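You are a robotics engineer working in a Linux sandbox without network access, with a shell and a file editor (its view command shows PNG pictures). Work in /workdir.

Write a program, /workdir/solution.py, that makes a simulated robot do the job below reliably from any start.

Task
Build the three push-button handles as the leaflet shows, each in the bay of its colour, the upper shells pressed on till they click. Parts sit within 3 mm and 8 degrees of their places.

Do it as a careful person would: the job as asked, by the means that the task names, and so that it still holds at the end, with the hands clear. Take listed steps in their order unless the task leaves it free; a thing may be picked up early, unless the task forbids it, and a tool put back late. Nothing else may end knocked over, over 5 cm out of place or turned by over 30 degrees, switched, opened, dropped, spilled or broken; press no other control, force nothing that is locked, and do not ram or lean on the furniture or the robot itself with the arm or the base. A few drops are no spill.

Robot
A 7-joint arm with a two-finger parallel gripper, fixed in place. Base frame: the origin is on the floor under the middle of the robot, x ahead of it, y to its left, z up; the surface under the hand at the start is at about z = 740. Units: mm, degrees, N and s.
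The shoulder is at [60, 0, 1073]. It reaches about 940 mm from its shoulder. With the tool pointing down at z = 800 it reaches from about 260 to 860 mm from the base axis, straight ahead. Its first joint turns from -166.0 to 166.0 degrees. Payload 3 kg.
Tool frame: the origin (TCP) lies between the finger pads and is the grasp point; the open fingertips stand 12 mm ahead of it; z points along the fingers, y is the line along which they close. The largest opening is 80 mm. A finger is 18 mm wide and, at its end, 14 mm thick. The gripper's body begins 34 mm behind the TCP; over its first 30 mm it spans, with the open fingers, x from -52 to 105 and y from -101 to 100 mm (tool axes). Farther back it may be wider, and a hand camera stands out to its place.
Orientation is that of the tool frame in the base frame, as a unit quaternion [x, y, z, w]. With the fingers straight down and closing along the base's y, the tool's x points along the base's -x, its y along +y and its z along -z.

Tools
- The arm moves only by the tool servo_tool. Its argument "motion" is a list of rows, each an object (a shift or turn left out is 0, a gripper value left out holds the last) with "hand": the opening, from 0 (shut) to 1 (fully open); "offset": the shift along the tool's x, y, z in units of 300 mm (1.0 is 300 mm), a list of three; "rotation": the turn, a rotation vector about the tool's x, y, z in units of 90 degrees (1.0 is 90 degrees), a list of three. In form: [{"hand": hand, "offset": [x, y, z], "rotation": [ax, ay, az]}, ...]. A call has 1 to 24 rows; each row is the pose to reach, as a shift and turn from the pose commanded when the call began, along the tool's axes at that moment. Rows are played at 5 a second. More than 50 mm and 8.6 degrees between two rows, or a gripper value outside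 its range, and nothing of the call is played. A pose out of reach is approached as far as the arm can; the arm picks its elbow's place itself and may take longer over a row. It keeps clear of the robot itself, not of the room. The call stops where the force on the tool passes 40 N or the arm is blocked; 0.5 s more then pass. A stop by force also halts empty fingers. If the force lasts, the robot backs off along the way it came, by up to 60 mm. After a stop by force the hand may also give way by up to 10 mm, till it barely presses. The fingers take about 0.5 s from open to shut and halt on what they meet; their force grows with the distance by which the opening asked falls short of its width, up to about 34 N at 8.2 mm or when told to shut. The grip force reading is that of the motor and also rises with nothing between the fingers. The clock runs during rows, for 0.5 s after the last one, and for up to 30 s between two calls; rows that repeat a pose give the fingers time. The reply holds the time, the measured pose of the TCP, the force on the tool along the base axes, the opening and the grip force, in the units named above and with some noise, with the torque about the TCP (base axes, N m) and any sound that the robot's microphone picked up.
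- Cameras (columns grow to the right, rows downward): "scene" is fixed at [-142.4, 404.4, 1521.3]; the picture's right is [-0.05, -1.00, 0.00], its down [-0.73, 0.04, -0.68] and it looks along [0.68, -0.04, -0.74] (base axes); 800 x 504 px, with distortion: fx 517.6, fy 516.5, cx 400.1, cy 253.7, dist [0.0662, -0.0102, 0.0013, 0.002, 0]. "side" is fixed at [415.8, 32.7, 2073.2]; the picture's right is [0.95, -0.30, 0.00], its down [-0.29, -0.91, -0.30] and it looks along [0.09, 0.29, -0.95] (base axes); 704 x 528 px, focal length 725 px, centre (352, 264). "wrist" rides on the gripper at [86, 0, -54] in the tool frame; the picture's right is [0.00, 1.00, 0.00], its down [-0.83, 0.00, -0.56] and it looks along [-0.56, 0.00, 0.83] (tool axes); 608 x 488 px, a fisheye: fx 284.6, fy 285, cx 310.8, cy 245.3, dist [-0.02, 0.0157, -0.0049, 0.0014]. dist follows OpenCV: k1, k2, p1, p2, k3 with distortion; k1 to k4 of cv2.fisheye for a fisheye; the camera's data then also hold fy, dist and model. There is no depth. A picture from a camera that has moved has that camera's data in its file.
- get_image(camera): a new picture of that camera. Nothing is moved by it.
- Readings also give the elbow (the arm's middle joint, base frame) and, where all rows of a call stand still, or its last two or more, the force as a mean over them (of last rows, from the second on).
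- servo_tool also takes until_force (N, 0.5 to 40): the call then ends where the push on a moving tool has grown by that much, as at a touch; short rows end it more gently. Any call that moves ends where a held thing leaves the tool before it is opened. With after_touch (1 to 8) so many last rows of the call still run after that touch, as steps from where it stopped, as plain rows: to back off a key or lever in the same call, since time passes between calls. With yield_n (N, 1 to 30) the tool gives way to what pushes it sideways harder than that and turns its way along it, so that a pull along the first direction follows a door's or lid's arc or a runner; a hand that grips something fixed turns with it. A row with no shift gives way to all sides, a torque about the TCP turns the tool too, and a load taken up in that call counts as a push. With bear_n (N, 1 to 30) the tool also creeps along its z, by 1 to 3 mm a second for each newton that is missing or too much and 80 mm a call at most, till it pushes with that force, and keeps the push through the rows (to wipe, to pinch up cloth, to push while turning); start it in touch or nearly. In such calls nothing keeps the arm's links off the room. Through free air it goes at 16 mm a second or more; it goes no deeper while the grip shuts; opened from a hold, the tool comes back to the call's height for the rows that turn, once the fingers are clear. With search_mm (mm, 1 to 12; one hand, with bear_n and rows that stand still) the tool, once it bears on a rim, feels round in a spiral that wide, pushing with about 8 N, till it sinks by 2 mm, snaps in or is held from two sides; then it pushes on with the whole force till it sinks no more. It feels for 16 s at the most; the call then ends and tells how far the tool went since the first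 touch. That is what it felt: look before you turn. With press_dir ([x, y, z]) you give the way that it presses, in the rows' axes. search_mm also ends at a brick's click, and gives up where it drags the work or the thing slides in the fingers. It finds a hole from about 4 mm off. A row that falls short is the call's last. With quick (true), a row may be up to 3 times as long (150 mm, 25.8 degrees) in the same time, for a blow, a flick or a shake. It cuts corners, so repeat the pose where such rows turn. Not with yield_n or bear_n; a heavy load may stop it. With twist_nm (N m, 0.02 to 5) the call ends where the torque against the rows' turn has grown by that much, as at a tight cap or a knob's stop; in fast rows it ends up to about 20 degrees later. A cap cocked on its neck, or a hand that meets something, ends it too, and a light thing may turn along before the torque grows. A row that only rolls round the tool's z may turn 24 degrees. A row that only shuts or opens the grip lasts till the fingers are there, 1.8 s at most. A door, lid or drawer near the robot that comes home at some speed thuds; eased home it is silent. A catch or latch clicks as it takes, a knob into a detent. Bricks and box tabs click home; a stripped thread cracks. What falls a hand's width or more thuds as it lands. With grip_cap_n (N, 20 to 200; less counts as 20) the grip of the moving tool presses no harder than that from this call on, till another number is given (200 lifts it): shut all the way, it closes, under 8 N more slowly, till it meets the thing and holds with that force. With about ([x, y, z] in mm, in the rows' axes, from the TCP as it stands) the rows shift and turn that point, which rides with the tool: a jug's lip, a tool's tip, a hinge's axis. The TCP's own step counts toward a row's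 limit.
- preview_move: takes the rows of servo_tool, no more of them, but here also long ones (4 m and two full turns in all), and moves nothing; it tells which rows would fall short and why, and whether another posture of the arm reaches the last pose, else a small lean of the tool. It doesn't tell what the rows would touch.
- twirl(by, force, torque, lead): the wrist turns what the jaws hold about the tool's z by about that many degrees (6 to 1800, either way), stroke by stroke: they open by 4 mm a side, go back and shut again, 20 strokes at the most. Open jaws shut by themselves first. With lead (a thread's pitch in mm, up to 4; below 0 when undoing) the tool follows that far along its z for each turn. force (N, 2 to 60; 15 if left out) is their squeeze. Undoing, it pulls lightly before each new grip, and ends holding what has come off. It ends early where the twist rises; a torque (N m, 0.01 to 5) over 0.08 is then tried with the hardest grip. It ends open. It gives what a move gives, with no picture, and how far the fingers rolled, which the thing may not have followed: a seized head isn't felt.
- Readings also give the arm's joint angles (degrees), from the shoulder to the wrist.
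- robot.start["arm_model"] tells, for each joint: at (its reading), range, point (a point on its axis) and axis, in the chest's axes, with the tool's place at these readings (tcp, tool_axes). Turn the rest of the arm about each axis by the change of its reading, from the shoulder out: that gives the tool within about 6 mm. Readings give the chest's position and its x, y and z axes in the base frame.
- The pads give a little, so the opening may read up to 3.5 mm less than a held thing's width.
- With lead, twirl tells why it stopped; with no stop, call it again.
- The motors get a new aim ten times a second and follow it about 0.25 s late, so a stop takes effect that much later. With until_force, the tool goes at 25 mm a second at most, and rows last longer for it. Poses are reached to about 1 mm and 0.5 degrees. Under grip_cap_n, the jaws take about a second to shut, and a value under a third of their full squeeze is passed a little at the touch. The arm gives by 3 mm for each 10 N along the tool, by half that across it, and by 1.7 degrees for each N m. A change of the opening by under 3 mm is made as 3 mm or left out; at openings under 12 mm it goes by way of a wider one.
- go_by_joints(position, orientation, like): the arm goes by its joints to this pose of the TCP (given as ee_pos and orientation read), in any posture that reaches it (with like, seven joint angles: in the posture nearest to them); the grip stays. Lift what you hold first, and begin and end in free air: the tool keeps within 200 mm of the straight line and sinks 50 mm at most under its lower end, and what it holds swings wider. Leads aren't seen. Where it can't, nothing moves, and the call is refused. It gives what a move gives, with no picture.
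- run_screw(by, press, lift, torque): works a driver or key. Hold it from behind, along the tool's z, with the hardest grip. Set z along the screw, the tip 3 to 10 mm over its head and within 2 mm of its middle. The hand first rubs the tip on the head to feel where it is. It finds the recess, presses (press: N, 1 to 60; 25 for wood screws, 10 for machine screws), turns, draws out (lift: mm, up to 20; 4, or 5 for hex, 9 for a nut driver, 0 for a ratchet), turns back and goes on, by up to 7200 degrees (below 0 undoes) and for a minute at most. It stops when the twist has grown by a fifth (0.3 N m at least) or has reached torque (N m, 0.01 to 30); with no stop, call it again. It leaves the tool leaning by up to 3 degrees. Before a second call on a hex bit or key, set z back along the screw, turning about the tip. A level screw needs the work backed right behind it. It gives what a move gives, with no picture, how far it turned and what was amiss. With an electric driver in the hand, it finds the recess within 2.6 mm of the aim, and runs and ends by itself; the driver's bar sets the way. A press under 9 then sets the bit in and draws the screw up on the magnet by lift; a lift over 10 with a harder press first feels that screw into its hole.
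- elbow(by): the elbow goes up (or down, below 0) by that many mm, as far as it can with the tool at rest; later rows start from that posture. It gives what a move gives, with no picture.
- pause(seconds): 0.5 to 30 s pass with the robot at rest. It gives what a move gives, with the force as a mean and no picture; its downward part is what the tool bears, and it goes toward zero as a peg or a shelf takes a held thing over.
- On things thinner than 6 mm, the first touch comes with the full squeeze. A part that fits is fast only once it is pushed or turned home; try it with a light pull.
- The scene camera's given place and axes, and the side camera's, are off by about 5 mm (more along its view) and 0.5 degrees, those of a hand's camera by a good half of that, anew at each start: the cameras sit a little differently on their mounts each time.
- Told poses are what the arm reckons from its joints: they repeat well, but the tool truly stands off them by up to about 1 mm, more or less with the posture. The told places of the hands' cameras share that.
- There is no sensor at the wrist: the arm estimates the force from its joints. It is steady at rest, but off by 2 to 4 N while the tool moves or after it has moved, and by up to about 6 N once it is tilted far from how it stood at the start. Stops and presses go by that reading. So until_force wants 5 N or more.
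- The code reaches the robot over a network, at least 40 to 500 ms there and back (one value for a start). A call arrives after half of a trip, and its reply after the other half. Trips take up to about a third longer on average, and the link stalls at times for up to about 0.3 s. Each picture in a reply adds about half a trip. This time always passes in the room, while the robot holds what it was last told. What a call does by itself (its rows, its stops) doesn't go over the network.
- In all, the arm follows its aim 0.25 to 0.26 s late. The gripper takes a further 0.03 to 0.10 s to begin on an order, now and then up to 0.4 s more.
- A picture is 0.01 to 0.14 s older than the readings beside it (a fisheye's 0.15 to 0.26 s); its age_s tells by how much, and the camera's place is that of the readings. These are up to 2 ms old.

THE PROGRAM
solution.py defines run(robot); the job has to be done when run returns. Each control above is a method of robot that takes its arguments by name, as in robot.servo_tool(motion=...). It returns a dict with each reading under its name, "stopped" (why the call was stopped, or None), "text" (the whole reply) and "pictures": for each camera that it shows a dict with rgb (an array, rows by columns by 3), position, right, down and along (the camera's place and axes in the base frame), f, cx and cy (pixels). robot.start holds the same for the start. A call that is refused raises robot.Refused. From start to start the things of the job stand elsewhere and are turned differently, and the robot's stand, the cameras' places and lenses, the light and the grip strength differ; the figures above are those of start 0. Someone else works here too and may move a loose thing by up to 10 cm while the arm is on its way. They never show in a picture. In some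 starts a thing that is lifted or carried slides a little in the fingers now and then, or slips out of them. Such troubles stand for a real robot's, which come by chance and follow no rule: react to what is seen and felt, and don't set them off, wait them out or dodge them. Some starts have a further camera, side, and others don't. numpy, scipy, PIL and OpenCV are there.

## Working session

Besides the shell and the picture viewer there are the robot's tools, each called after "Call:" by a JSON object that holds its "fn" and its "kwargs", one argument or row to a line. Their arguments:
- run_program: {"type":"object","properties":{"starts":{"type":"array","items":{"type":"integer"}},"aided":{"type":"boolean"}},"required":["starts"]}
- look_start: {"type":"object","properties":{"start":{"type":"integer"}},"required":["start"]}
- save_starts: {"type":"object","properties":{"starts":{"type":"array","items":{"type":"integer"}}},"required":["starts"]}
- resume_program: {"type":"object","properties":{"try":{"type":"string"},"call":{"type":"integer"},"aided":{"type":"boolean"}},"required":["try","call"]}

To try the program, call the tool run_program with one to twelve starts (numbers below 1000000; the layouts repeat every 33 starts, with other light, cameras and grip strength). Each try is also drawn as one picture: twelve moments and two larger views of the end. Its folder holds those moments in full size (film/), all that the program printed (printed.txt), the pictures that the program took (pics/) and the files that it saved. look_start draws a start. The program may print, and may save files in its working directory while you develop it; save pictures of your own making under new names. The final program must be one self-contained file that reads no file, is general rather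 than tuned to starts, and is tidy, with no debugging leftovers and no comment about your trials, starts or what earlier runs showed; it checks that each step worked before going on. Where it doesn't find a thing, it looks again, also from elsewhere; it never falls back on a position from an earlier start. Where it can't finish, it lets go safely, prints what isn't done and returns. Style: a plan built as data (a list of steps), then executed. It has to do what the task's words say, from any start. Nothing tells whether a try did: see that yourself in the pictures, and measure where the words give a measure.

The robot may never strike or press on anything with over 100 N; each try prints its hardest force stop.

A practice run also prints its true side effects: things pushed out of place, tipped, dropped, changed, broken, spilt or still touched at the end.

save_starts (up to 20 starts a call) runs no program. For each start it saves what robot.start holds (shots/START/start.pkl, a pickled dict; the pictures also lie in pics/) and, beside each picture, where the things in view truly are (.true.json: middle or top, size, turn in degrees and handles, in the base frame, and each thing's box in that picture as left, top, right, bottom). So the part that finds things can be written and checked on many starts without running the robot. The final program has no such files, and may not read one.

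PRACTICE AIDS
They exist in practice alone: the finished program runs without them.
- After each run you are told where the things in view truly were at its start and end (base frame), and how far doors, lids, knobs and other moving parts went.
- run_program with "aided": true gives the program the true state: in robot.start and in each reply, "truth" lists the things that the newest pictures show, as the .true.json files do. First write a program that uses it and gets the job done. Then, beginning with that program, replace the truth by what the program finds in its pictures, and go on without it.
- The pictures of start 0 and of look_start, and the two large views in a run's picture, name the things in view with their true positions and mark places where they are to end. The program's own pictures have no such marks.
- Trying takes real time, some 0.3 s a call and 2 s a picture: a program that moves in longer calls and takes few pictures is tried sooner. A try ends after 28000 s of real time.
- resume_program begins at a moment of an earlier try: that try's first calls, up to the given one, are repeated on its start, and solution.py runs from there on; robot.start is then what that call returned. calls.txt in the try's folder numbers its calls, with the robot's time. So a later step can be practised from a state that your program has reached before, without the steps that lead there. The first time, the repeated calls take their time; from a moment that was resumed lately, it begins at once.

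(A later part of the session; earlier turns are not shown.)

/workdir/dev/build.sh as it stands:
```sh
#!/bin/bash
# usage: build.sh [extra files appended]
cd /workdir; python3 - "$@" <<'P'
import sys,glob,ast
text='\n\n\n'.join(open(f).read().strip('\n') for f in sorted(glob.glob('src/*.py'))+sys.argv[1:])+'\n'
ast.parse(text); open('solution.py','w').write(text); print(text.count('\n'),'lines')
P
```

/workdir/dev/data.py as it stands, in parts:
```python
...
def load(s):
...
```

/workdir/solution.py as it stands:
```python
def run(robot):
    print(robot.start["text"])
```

Call:
{"fn": "resume_program", "kwargs": {
  "try": "024_start1022",
  "call": 520
}}

```text
start 1022: the program ran to its end; ended at 892 s after 0 calls; force stops 1, the hardest at 40 N; side effects: handle upper0 is still touched; picture: runs/027_start1022/film.png
truly, at the start (base frame, mm): red lower shell middle [675.0, 171.0, 756.0], turned 166.0 degrees; metal shaft socket middle [608.0, -327.0, 752.0], turned 16.0 degrees; white catch middle [501.0, -47.0, 749.0], turned -97.0 degrees; black push button middle [809.0, -102.0, 750.0], turned 115.0 degrees; yellow lower shell middle [563.0, 154.0, 756.0], turned -101.0 degrees; metal shaft socket middle [706.0, 29.0, 753.0], turned 58.0 degrees; white catch middle [875.0, -291.0, 749.0], turned -41.0 degrees; black push button middle [756.0, -25.0, 750.0], turned -90.0 degrees; teal lower shell middle [577.0, 221.0, 756.0], turned -102.0 degrees; metal shaft socket middle [670.0, -289.0, 757.0], turned -44.0 degrees; white catch middle [724.0, -69.0, 749.0], turned -104.0 degrees; black push button middle [715.0, -382.0, 750.0], turned -173.0 degrees; red upper shell middle [752.0, 279.0, 753.0], turned 80.0 degrees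; yellow upper shell middle [458.0, 60.0, 749.0], turned 72.0 degrees; teal upper shell middle [785.0, 25.0, 749.0], turned -90.0 degrees; button board middle [647.0, -239.0, 749.0], turned -105.0 degrees
truly, at the end (base frame, mm): red lower shell middle [643.0, 37.0, 755.0], turned -90.0 degrees; metal shaft socket middle [619.0, -87.0, 763.0], turned -89.0 degrees; black push button middle [652.0, -25.0, 772.0], turned 121.0 degrees; yellow lower shell middle [644.0, -25.0, 755.0], turned -90.0 degrees; metal shaft socket middle [619.0, -25.0, 763.0], turned -91.0 degrees; white catch middle [650.0, -86.0, 760.0], turned -90.0 degrees; black push button middle [652.0, 36.0, 772.0], turned -85.0 degrees; teal lower shell middle [644.0, -87.0, 755.0], turned -90.0 degrees; metal shaft socket middle [619.0, 36.0, 763.0], turned -89.0 degrees; white catch middle [649.0, -25.0, 760.0], turned -90.0 degrees; black push button middle [652.0, -87.0, 772.0], turned -84.0 degrees; red upper shell middle [640.0, 37.0, 770.0], turned -89.0 degrees; yellow upper shell middle [419.0, 150.0, 749.0], turned 74.0 degrees; teal upper shell middle [785.0, 25.0, 749.0], turned -90.0 degrees; shell board middle [631.0, 211.0, 744.0], turned -101.0 degrees; button board middle [647.0, -239.0, 749.0], turned -105.0 degrees
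time_s: 892.0
ee_pos: [639.7, 36.7, 777.0]
orientation: [1.0, 0.008, 0.004, 0.004]
wrist_force: [-1.3, 0.3, 1.2]
mean force: [-1.56, -1.57, 7.45]
moment: [-0.08, -0.05, 0.05]
finger_gap: 32.8
gripper_force: 37.2
joint angles: [4.0, 33.9, -0.4, 119.3, -0.7, 26.4, -176.6]
elbow: [303.9, 17.0, 1289.0]
joints allow a turn about the tool's z of: [340.0, -70.0]
the tool went since the first touch: [-1.2, -0.9, 0.2]
chest position: [-0.1, -0.1, 1072.7]
chest axes: [[1.0, 0.0, 0.0], [0.0, 1.0, 0.0], [0.0, 0.0, 1.0]]
stops so far: 1, the hardest at 40 N
stopped in row 2: it sank and bears again, or is held from two sides; the commanded pose is now the measured one
```

```bash
cd /workdir && for s in 1022; do echo $s; awk '{d=$2-p; p=$2; printf "%s:%s(%.1f) ", $1, substr($4,1,2), d}' runs/024_start$s/calls.txt | head -c 4400 | tail -c 3600; echo; done
```

```text
1022
1.4) 75:ge(0.4) 76:se(31.2) 77:go(1.7) 78:pa(1.3) 79:ge(0.4) 80:se(2.4) 81:se(2.8) 82:se(1.7) 83:go(2.7) 84:pa(1.3) 85:ge(0.4) 86:se(1.5) 87:go(2.3) 88:pa(1.3) 89:ge(0.4) 90:se(2.5) 91:se(2.2) 92:se(1.7) 93:se(2.4) 94:se(1.6) 95:se(1.4) 96:go(2.9) 97:se(1.1) 98:se(1.8) 99:se(2.3) 100:se(1.6) 101:se(1.7) 102:go(4.5) 103:pa(1.3) 104:ge(0.4) 105:se(1.6) 106:go(2.1) 107:pa(1.4) 108:ge(0.4) 109:se(3.3) 110:se(1.5) 111:se(1.6) 112:se(2.1) 113:se(2.2) 114:se(1.2) 115:go(3.7) 116:se(1.9) 117:pa(1.3) 118:ge(0.4) 119:se(1.7) 120:se(1.0) 121:se(1.9) 122:se(1.7) 123:se(1.7) 124:pa(1.3) 125:ge(0.4) 126:go(2.0) 127:pa(1.3) 128:ge(0.4) 129:go(3.3) 130:pa(1.4) 131:ge(0.4) 132:se(1.5) 133:go(1.7) 134:pa(1.3) 135:ge(0.4) 136:se(2.9) 137:se(1.4) 138:se(1.7) 139:se(2.4) 140:se(1.4) 141:se(1.2) 142:go(2.5) 143:se(1.8) 144:pa(1.4) 145:ge(0.3) 146:se(1.8) 147:se(1.1) 148:se(2.2) 149:se(1.5) 150:se(1.6) 151:pa(1.4) 152:ge(0.3) 153:go(2.1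) 154:pa(1.4) 155:ge(0.3) 156:go(3.6) 157:pa(1.4) 158:ge(0.4) 159:se(1.6) 160:go(1.6) 161:pa(1.3) 162:ge(0.4) 163:se(2.7) 164:se(1.4) 165:se(1.7) 166:se(2.3) 167:se(1.5) 168:se(1.2) 169:go(2.2) 170:se(1.1) 171:pa(1.4) 172:ge(0.4) 173:se(1.7) 174:se(1.0) 175:se(2.1) 176:se(2.0) 177:se(1.5) 178:pa(1.3) 179:ge(0.4) 180:go(1.9) 181:pa(1.4) 182:ge(0.4) 183:go(8.2) 184:pa(1.3) 185:ge(0.4) 186:se(1.5) 187:go(2.3) 188:pa(1.3) 189:ge(0.4) 190:se(1.8) 191:se(1.5) 192:se(1.7) 193:se(2.3) 194:se(1.7) 195:go(2.6) 196:se(1.9) 197:se(2.6) 198:se(1.7) 199:se(1.7) 200:go(2.4) 201:pa(1.4) 202:ge(0.4) 203:se(1.5) 204:go(1.9) 205:pa(1.3) 206:ge(0.4) 207:se(2.0) 208:se(1.5) 209:se(1.7) 210:se(2.4) 211:se(1.5) 212:go(7.7) 213:pa(1.4) 214:ge(0.4) 215:se(1.6) 216:se(1.1) 217:se(2.3) 218:se(1.5) 219:se(1.7) 220:pa(1.4) 221:ge(0.3) 222:go(2.3) 223:pa(1.3) 224:ge(0.4) 225:go(4.1) 226:pa(1.3) 227:ge(0.4) 228:se(1.3) 229:go(1.9) 230:pa(1.4) 231:ge(0.4) 232:se(2.0) 233:se(1.5) 234:se(1.7) 235:se(2.1) 236:se(1.4) 237:se(1.3) 238:go(3.3) 239:se(1.0) 240:pa(1.4) 241:ge(0.3) 242:se(1.7) 243:se(1.1) 244:se(2.6) 245:se(1.6) 246:se(1.7) 247:pa(1.4) 248:ge(0.4) 249:go(2.2) 250:pa(1.3) 251:ge(0.4) 252:go(2.6) 253:pa(1.4) 254:ge(0.4) 255:se(1.4) 256:go(2.5) 257:go(2.8) 258:go(2.0) 259:pa(1.4) 260:ge(0.3) 261:se(2.1) 262:se(1.5) 263:se(1.7) 264:se(2.1) 265:se(1.4) 266:go(6.4) 267:pa(1.4) 268:ge(0.3) 269:se(1.7) 270:se(1.1) 271:se(2.2) 272:se(10.1) 273:se(1.7) 274:se(1.4) 275:pa(1.4) 276:ge(0.3) 277:go(2.1) 278:pa(1.4) 279:ge(0.4) 280:go(2.9) 281:pa(1.4) 282:ge(0.3) 283:se(1.9) 284:go(1.6) 285:pa(1.4) 286:ge(0.3) 287:se(2.2) 288:se(1.5) 289:se(1.7) 290:se(1.8) 291:se(1.5) 292:se(1.2) 293:go(1.9) 294:se(1.1) 295:pa(1.4) 296:ge(0.4) 297:se(1.7) 298:se(1.1) 299:se(1.8) 300:se(1.3) 301:se(2.5) 302:se(1.4) 303:se(1.5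) 304:pa(1.4) 305:ge(0.4) 306:go(2.0) 307:pa(1.4) 308:ge(0.4) 309:go(3.5) 310:pa(1.3) 311:ge(0.4) 312:se(2.1) 313:go(1.8) 314:pa(1.4) 315:ge(0.4) 316:se(2.4) 317:se(1.4) 318:se(1.7) 319:se(2.3) 320:se(1.5) 321:go(1.7) 322:pa(1.4) 323:ge(0.4) 324:se(1.6) 325:se(1.1) 326:se(1.9) 327:se(1.2) 328:se(2.5) 329:se(1.7) 330:se(1.6) 331:pa(1.4) 332:ge(0.4) 333:go(2.2) 334:pa(1.4) 335:ge(0.3) 336:se(3.4) 337:go(3.4) 338:se(1.2) 339:pa(1.4) 340:ge(0.4) 341:se(1.5) 342:se(1.9) 343:go(3.4) 344:se(1.8) 345:pa(1.4) 346:ge(0.4) 347:se(2.7) 348:se(1.5) 349:se(1.7) 350:se(2.1) 351:se(1.6) 352:se(1.5) 353:go(3.6) 354:se(1.1) 355:se(1.8) 356:se(2.3) 357:se(1.9) 358:se(1.5) 359:go(3.9) 360:pa(1.4) 361:ge(0.3) 362:se(1.8) 363:go(1.6) 364:pa(1.4) 365:ge(0.4) 366:se(2.3) 367:se(1.5) 368:se(1.7) 369:se(2.4) 370:se(1.4) 371:go(2.5) 372:pa(1.3) 373:ge(0.4) 374:se(1.8) 375:se(1.1) 376:se
```

Call:
{"fn": "resume_program", "kwargs": {
  "try": "024_start1022",
  "call": 272
}}

```text
start 1022: the program ran to its end; ended at 478 s after 0 calls; force stops 0; side effects: handle socket0 is still touched; handle lower2 is still touched; picture: runs/028_start1022/film.png
truly, at the start (base frame, mm): red lower shell middle [675.0, 171.0, 756.0], turned 166.0 degrees; metal shaft socket middle [608.0, -327.0, 752.0], turned 16.0 degrees; white catch middle [501.0, -47.0, 749.0], turned -97.0 degrees; black push button middle [809.0, -102.0, 750.0], turned 115.0 degrees; yellow lower shell middle [563.0, 154.0, 756.0], turned -101.0 degrees; metal shaft socket middle [706.0, 29.0, 753.0], turned 58.0 degrees; white catch middle [875.0, -291.0, 749.0], turned -41.0 degrees; black push button middle [756.0, -25.0, 750.0], turned -90.0 degrees; teal lower shell middle [577.0, 221.0,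 756.0], turned -102.0 degrees; metal shaft socket middle [670.0, -289.0, 757.0], turned -44.0 degrees; white catch middle [724.0, -69.0, 749.0], turned -104.0 degrees; black push button middle [715.0, -382.0, 750.0], turned -173.0 degrees; red upper shell middle [752.0, 279.0, 753.0], turned 80.0 degrees; yellow upper shell middle [458.0, 60.0, 749.0], turned 72.0 degrees; teal upper shell middle [785.0, 25.0, 749.0], turned -90.0 degrees; button board middle [647.0, -239.0, 749.0], turned -105.0 degrees
truly, at the end (base frame, mm): red lower shell middle [644.0, 37.0, 755.0], turned -90.0 degrees; metal shaft socket middle [618.0, -87.0, 766.0], turned -88.0 degrees; white catch middle [501.0, -47.0, 749.0], turned -97.0 degrees; black push button middle [809.0, -102.0, 750.0], turned 115.0 degrees; yellow lower shell middle [644.0, -25.0, 755.0], turned -90.0 degrees; metal shaft socket middle [619.0, -25.0, 763.0], turned -90.0 degrees; white catch middle [875.0, -291.0, 749.0], turned -41.0 degrees; black push button middle [756.0, -25.0, 750.0], turned -90.0 degrees; teal lower shell middle [643.0, -87.0, 756.0], turned -89.0 degrees; metal shaft socket middle [619.0, 38.0, 763.0], turned -90.0 degrees; white catch middle [724.0, -69.0, 749.0], turned -104.0 degrees; black push button middle [715.0, -382.0, 750.0], turned -173.0 degrees; red upper shell middle [752.0, 279.0, 753.0], turned 80.0 degrees; yellow upper shell middle [419.0, 150.0, 749.0], turned 74.0 degrees; teal upper shell middle [785.0, 25.0, 749.0], turned -90.0 degrees; button board middle [647.0, -239.0, 749.0], turned -105.0 degrees
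time_s: 477.6
ee_pos: [616.6, -87.4, 775.3]
orientation: [1.0, 0.017, -0.004, -0.005]
wrist_force: [0.2, 0.5, 0.7]
mean force: [-0.73, -1.33, 7.07]
moment: [0.03, 0.09, -0.02]
finger_gap: 11.2
gripper_force: 38.6
joint angles: [-13.2, 32.5, 3.8, 122.2, -3.6, 26.0, -188.7]
elbow: [293.9, -49.0, 1295.0]
joints allow a turn about the tool's z of: [350.0, -60.0]
the tool went since the first touch: [-4.8, -0.6, -3.2]
chest position: [-0.2, -0.1, 1072.7]
chest axes: [[1.0, -0.0001, 0.0], [0.0001, 1.0, 0.0], [0.0, 0.0, 1.0]]
stopped in row 2: it sank and bears again, or is held from two sides; the commanded pose is now the measured one
```

Call:
{"fn": "resume_program", "kwargs": {
  "try": "024_start1022",
  "call": 400
}}

```text
start 1022: the program ran to its end; ended at 683 s after 0 calls; force stops 0; side effects: handle button1 is still touched; picture: runs/029_start1022/film.png
truly, at the start (base frame, mm): red lower shell middle [675.0, 171.0, 756.0], turned 166.0 degrees; metal shaft socket middle [608.0, -327.0, 752.0], turned 16.0 degrees; white catch middle [501.0, -47.0, 749.0], turned -97.0 degrees; black push button middle [809.0, -102.0, 750.0], turned 115.0 degrees; yellow lower shell middle [563.0, 154.0, 756.0], turned -101.0 degrees; metal shaft socket middle [706.0, 29.0, 753.0], turned 58.0 degrees; white catch middle [875.0, -291.0, 749.0], turned -41.0 degrees; black push button middle [756.0, -25.0, 750.0], turned -90.0 degrees; teal lower shell middle [577.0, 221.0, 756.0], turned -102.0 degrees; metal shaft socket middle [670.0, -289.0, 757.0], turned -44.0 degrees; white catch middle [724.0, -69.0, 749.0], turned -104.0 degrees; black push button middle [715.0, -382.0, 750.0], turned -173.0 degrees; red upper shell middle [752.0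, 279.0, 753.0], turned 80.0 degrees; yellow upper shell middle [458.0, 60.0, 749.0], turned 72.0 degrees; teal upper shell middle [785.0, 25.0, 749.0], turned -90.0 degrees; button board middle [647.0, -239.0, 749.0], turned -105.0 degrees
truly, at the end (base frame, mm): red lower shell middle [644.0, 37.0, 755.0], turned -90.0 degrees; metal shaft socket middle [619.0, -87.0, 763.0], turned -89.0 degrees; white catch middle [650.0, 38.0, 760.0], turned -90.0 degrees; black push button middle [809.0, -102.0, 750.0], turned 115.0 degrees; yellow lower shell middle [644.0, -25.0, 755.0], turned -90.0 degrees; metal shaft socket middle [619.0, -25.0, 763.0], turned -91.0 degrees; white catch middle [650.0, -87.0, 760.0], turned -90.0 degrees; black push button middle [652.0, 38.0, 794.0], turned -86.0 degrees; teal lower shell middle [644.0, -87.0, 755.0], turned -90.0 degrees; metal shaft socket middle [619.0, 38.0, 763.0], turned -90.0 degrees; white catch middle [650.0, -25.0, 760.0], turned -90.0 degrees; black push button middle [715.0, -382.0, 750.0], turned -173.0 degrees; red upper shell middle [752.0, 279.0, 753.0], turned 80.0 degrees; yellow upper shell middle [419.0, 150.0, 749.0], turned 74.0 degrees; teal upper shell middle [785.0, 25.0, 749.0], turned -90.0 degrees; shell board middle [631.0, 211.0, 744.0], turned -102.0 degrees
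taken
```

Call:
{"fn": "resume_program", "kwargs": {
  "try": "024_start1022",
  "call": 493
}}

```text
start 1022: the program ran to its end; ended at 838 s after 0 calls; force stops 1, the hardest at 40 N; side effects: handle upper0 is still touched; picture: runs/030_start1022/film.png
truly, at the start (base frame, mm): red lower shell middle [675.0, 171.0, 756.0], turned 166.0 degrees; metal shaft socket middle [608.0, -327.0, 752.0], turned 16.0 degrees; white catch middle [501.0, -47.0, 749.0], turned -97.0 degrees; black push button middle [809.0, -102.0, 750.0], turned 115.0 degrees; yellow lower shell middle [563.0, 154.0, 756.0], turned -101.0 degrees; metal shaft socket middle [706.0, 29.0, 753.0], turned 58.0 degrees; white catch middle [875.0, -291.0, 749.0], turned -41.0 degrees; black push button middle [756.0, -25.0, 750.0], turned -90.0 degrees; teal lower shell middle [577.0, 221.0, 756.0], turned -102.0 degrees; metal shaft socket middle [670.0, -289.0, 757.0], turned -44.0 degrees; white catch middle [724.0, -69.0, 749.0], turned -104.0 degrees; black push button middle [715.0, -382.0, 750.0], turned -173.0 degrees; red upper shell middle [752.0, 279.0, 753.0], turned 80.0 degrees; yellow upper shell middle [458.0, 60.0, 749.0], turned 72.0 degrees; teal upper shell middle [785.0, 25.0, 749.0], turned -90.0 degrees; button board middle [647.0, -239.0, 749.0], turned -105.0 degrees
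truly, at the end (base frame, mm): black push button middle [652.0, -25.0, 772.0], turned 121.0 degrees; white catch middle [650.0, -86.0, 760.0], turned -90.0 degrees; teal lower shell middle [644.0, -87.0, 755.0], turned -90.0 degrees; black push button middle [652.0, -87.0, 772.0], turned -84.0 degrees; red upper shell middle [752.0, 279.0, 753.0], turned 80.0 degrees; yellow upper shell middle [419.0, 150.0, 749.0], turned 74.0 degrees; teal upper shell middle [785.0, 25.0, 749.0], turned -90.0 degrees; white stop sleeve middle [715.0, 365.0, 760.0], turned -90.0 degrees; slim runner middle [650.0, 365.0, 771.0], turned -90.0 degrees; shell board middle [631.0, 211.0, 744.0], turned -101.0 degrees; green felt washer middle [715.0, 425.0, 760.0], turned -90.0 degrees; peg board middle [650.0, 395.0, 751.0], turned -90.0 degrees; brown ferrule middle [650.0, 425.0, 768.0], turned -90.0 degrees; silver top cap middle [585.0, 365.0, 763.0], turned -90.0 degrees; yellow tip cup middle [585.0, 425.0, 758.0], turned -90.0 degrees; stick leaflet middle [934.0, 545.0, 873.0], turned -90.0 degrees
time_s: 837.6
ee_pos: [769.8, 276.4, 759.6]
orientation: [0.09, 0.993, -0.076, -0.008]
wrist_force: [0.5, -0.9, 0.0]
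mean force: [0.52, -0.84, -0.03]
moment: [-0.06, 0.03, 0.1]
finger_gap: 33.2
gripper_force: 38.1
joint angles: [22.8, 68.6, 0.1, 54.3, -8.4, 62.3, 37.3]
elbow: [358.9, 126.0, 1112.0]
joints allow a turn about the tool's z of: [90.0, -260.0]
chest position: [-0.1, -0.1, 1072.7]
chest axes: [[1.0, 0.0, 0.0], [0.0, 1.0, 0.0], [0.0, 0.0, 1.0]]
stops so far: 1, the hardest at 40 N
```

Call:
{"fn": "resume_program", "kwargs": {
  "try": "024_start1022",
  "call": 450
}}

```text
start 1022: the program ran to its end; ended at 772 s after 0 calls; force stops 1, the hardest at 40 N; side effects: handle button2 is still touched; picture: runs/031_start1022/film.png
truly, at the start (base frame, mm): red lower shell middle [675.0, 171.0, 756.0], turned 166.0 degrees; metal shaft socket middle [608.0, -327.0, 752.0], turned 16.0 degrees; white catch middle [501.0, -47.0, 749.0], turned -97.0 degrees; black push button middle [809.0, -102.0, 750.0], turned 115.0 degrees; yellow lower shell middle [563.0, 154.0, 756.0], turned -101.0 degrees; metal shaft socket middle [706.0, 29.0, 753.0], turned 58.0 degrees; white catch middle [875.0, -291.0, 749.0], turned -41.0 degrees; black push button middle [756.0, -25.0, 750.0], turned -90.0 degrees; teal lower shell middle [577.0, 221.0, 756.0], turned -102.0 degrees; metal shaft socket middle [670.0, -289.0, 757.0], turned -44.0 degrees; white catch middle [724.0, -69.0, 749.0], turned -104.0 degrees; black push button middle [715.0, -382.0, 750.0], turned -173.0 degrees; red upper shell middle [752.0, 279.0, 753.0], turned 80.0 degrees; yellow upper shell middle [458.0, 60.0, 749.0], turned 72.0 degrees; teal upper shell middle [785.0, 25.0, 749.0], turned -90.0 degrees; button board middle [647.0, -239.0, 749.0], turned -105.0 degrees
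truly, at the end (base frame, mm): red lower shell middle [644.0, 37.0, 755.0], turned -90.0 degrees; metal shaft socket middle [619.0, -87.0, 763.0], turned -89.0 degrees; white catch middle [650.0, 38.0, 760.0], turned -90.0 degrees; black push button middle [652.0, -25.0, 772.0], turned 121.0 degrees; yellow lower shell middle [644.0, -25.0, 755.0], turned -90.0 degrees; metal shaft socket middle [619.0, -25.0, 763.0], turned -91.0 degrees; white catch middle [650.0, -87.0, 760.0], turned -90.0 degrees; black push button middle [652.0, 37.0, 772.0], turned -86.0 degrees; teal lower shell middle [644.0, -87.0, 755.0], turned -90.0 degrees; metal shaft socket middle [619.0, 38.0, 763.0], turned -90.0 degrees; white catch middle [649.0, -25.0, 760.0], turned -90.0 degrees; black push button middle [716.0, -382.0, 750.0], turned -170.0 degrees; red upper shell middle [752.0, 279.0, 753.0], turned 80.0 degrees; yellow upper shell middle [419.0, 150.0, 749.0], turned 74.0 degrees; teal upper shell middle [785.0, 25.0, 749.0], turned -90.0 degrees; button board middle [647.0, -239.0, 749.0], turned -105.0 degrees
time_s: 771.7
ee_pos: [716.0, -382.3, 766.9]
orientation: [0.687, 0.727, 0.001, 0.001]
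wrist_force: [-0.5, 0.7, 2.5]
mean force: [-0.19, -1.22, 1.35]
moment: [-0.11, 0.03, 0.03]
finger_gap: 12.4
gripper_force: 36.5
joint angles: [-30.4, 62.3, 0.2, 66.0, -0.1, 51.5, 56.6]
elbow: [334.9, -161.0, 1147.0]
joints allow a turn about the tool's z of: [70.0, -280.0]
chest position: [-0.2, -0.1, 1072.7]
chest axes: [[1.0, 0.0, 0.0001], [0.0, 1.0, 0.0], [-0.0001, 0.0, 1.0]]
stops so far: 1, the hardest at 40 N
stopped in row 4: the force on the tool passed its limit at 40 N (the readings are from after the stop); the commanded pose is now the measured one
```

```bash
cd /workdir && dev/build.sh && cmp solution.py solution_024.py && echo same; ls v | tr '\n' ' '; ls; grep -n "open(\|truth\|import \|trial\|debug\|TODO" solution.py
```

```text
2376 lines
same
a.png b.png c.png scene0.png scene1.png scene2.png scene3.png scene4.png dev
pics
runs
shots
solution.py
solution_024.py
src
src_013
src_016
src_017b
src_020
src_024
start0
v
7:import copy
8:import itertools
9:import math
11:import cv2
12:import numpy as np
13:from scipy.spatial import ConvexHull
14:from scipy.spatial.transform import Rotation
```

```bash
cd /workdir && python3 - <<'E'
import glob, json, numpy as np, cv2
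# rectify the leaflet from the wrist pictures that see it best
best=[]
for f in glob.glob('runs/024_start10[2][0-2789]/pics/*_wrist.json'):
    d=json.load(open(f))
    if 'start1020' not in f and 'start1022' not in f and 'start1028' not in f: continue
    p=np.array(d['position']); a=np.array(d['along']); c=np.array([934,-25,873.])
    v=c-p; best.append((a@v/np.linalg.norm(v)-np.linalg.norm(v)/3000,f))
best.sort(reverse=True); print(best[:4])
outs=[]
for _,f in best[:2]:
    d=json.load(open(f)); im=cv2.imread(f.replace('.json','.png'))
    R=np.array([d['right'],d['down'],d['along']]); p=np.array(d['position'])
    u,v=np.meshgrid(np.arange(-220,220,0.4),np.arange(155,-155,-0.4))
    P=np.array([934,-25,873.])+u[...,None]*np.array([0,-1,0])+v[...,None]*np.array([0.5,0,0.866])
    Q=((P-p)@R.T).reshape(-1,1,3)
    K=np.array([[d['f'],0,d['cx']],[0,d['fy'],d['cy']],[0,0,1]])
    px=cv2.fisheye.projectPoints(Q,np.zeros(3),np.zeros(3),K,np.array(d['dist']))[0].reshape(*u.shape,2).astype(np.float32)
    outs.append(cv2.remap(im,px[...,0],px[...,1],cv2.INTER_CUBIC))
cv2.imwrite('v/a.png',outs[0])
E
ls pics | head
```

```text
[(np.float64(0.683590768867252), 'runs/024_start1022/pics/015_wrist.json'), (np.float64(0.6826792382741678), 'runs/024_start1028/pics/015_wrist.json'), (np.float64(0.6798282590527953), 'runs/024_start1020/pics/015_wrist.json'), (np.float64(0.6274380914109245), 'runs/024_start1022/pics/000_wrist.json')]
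```

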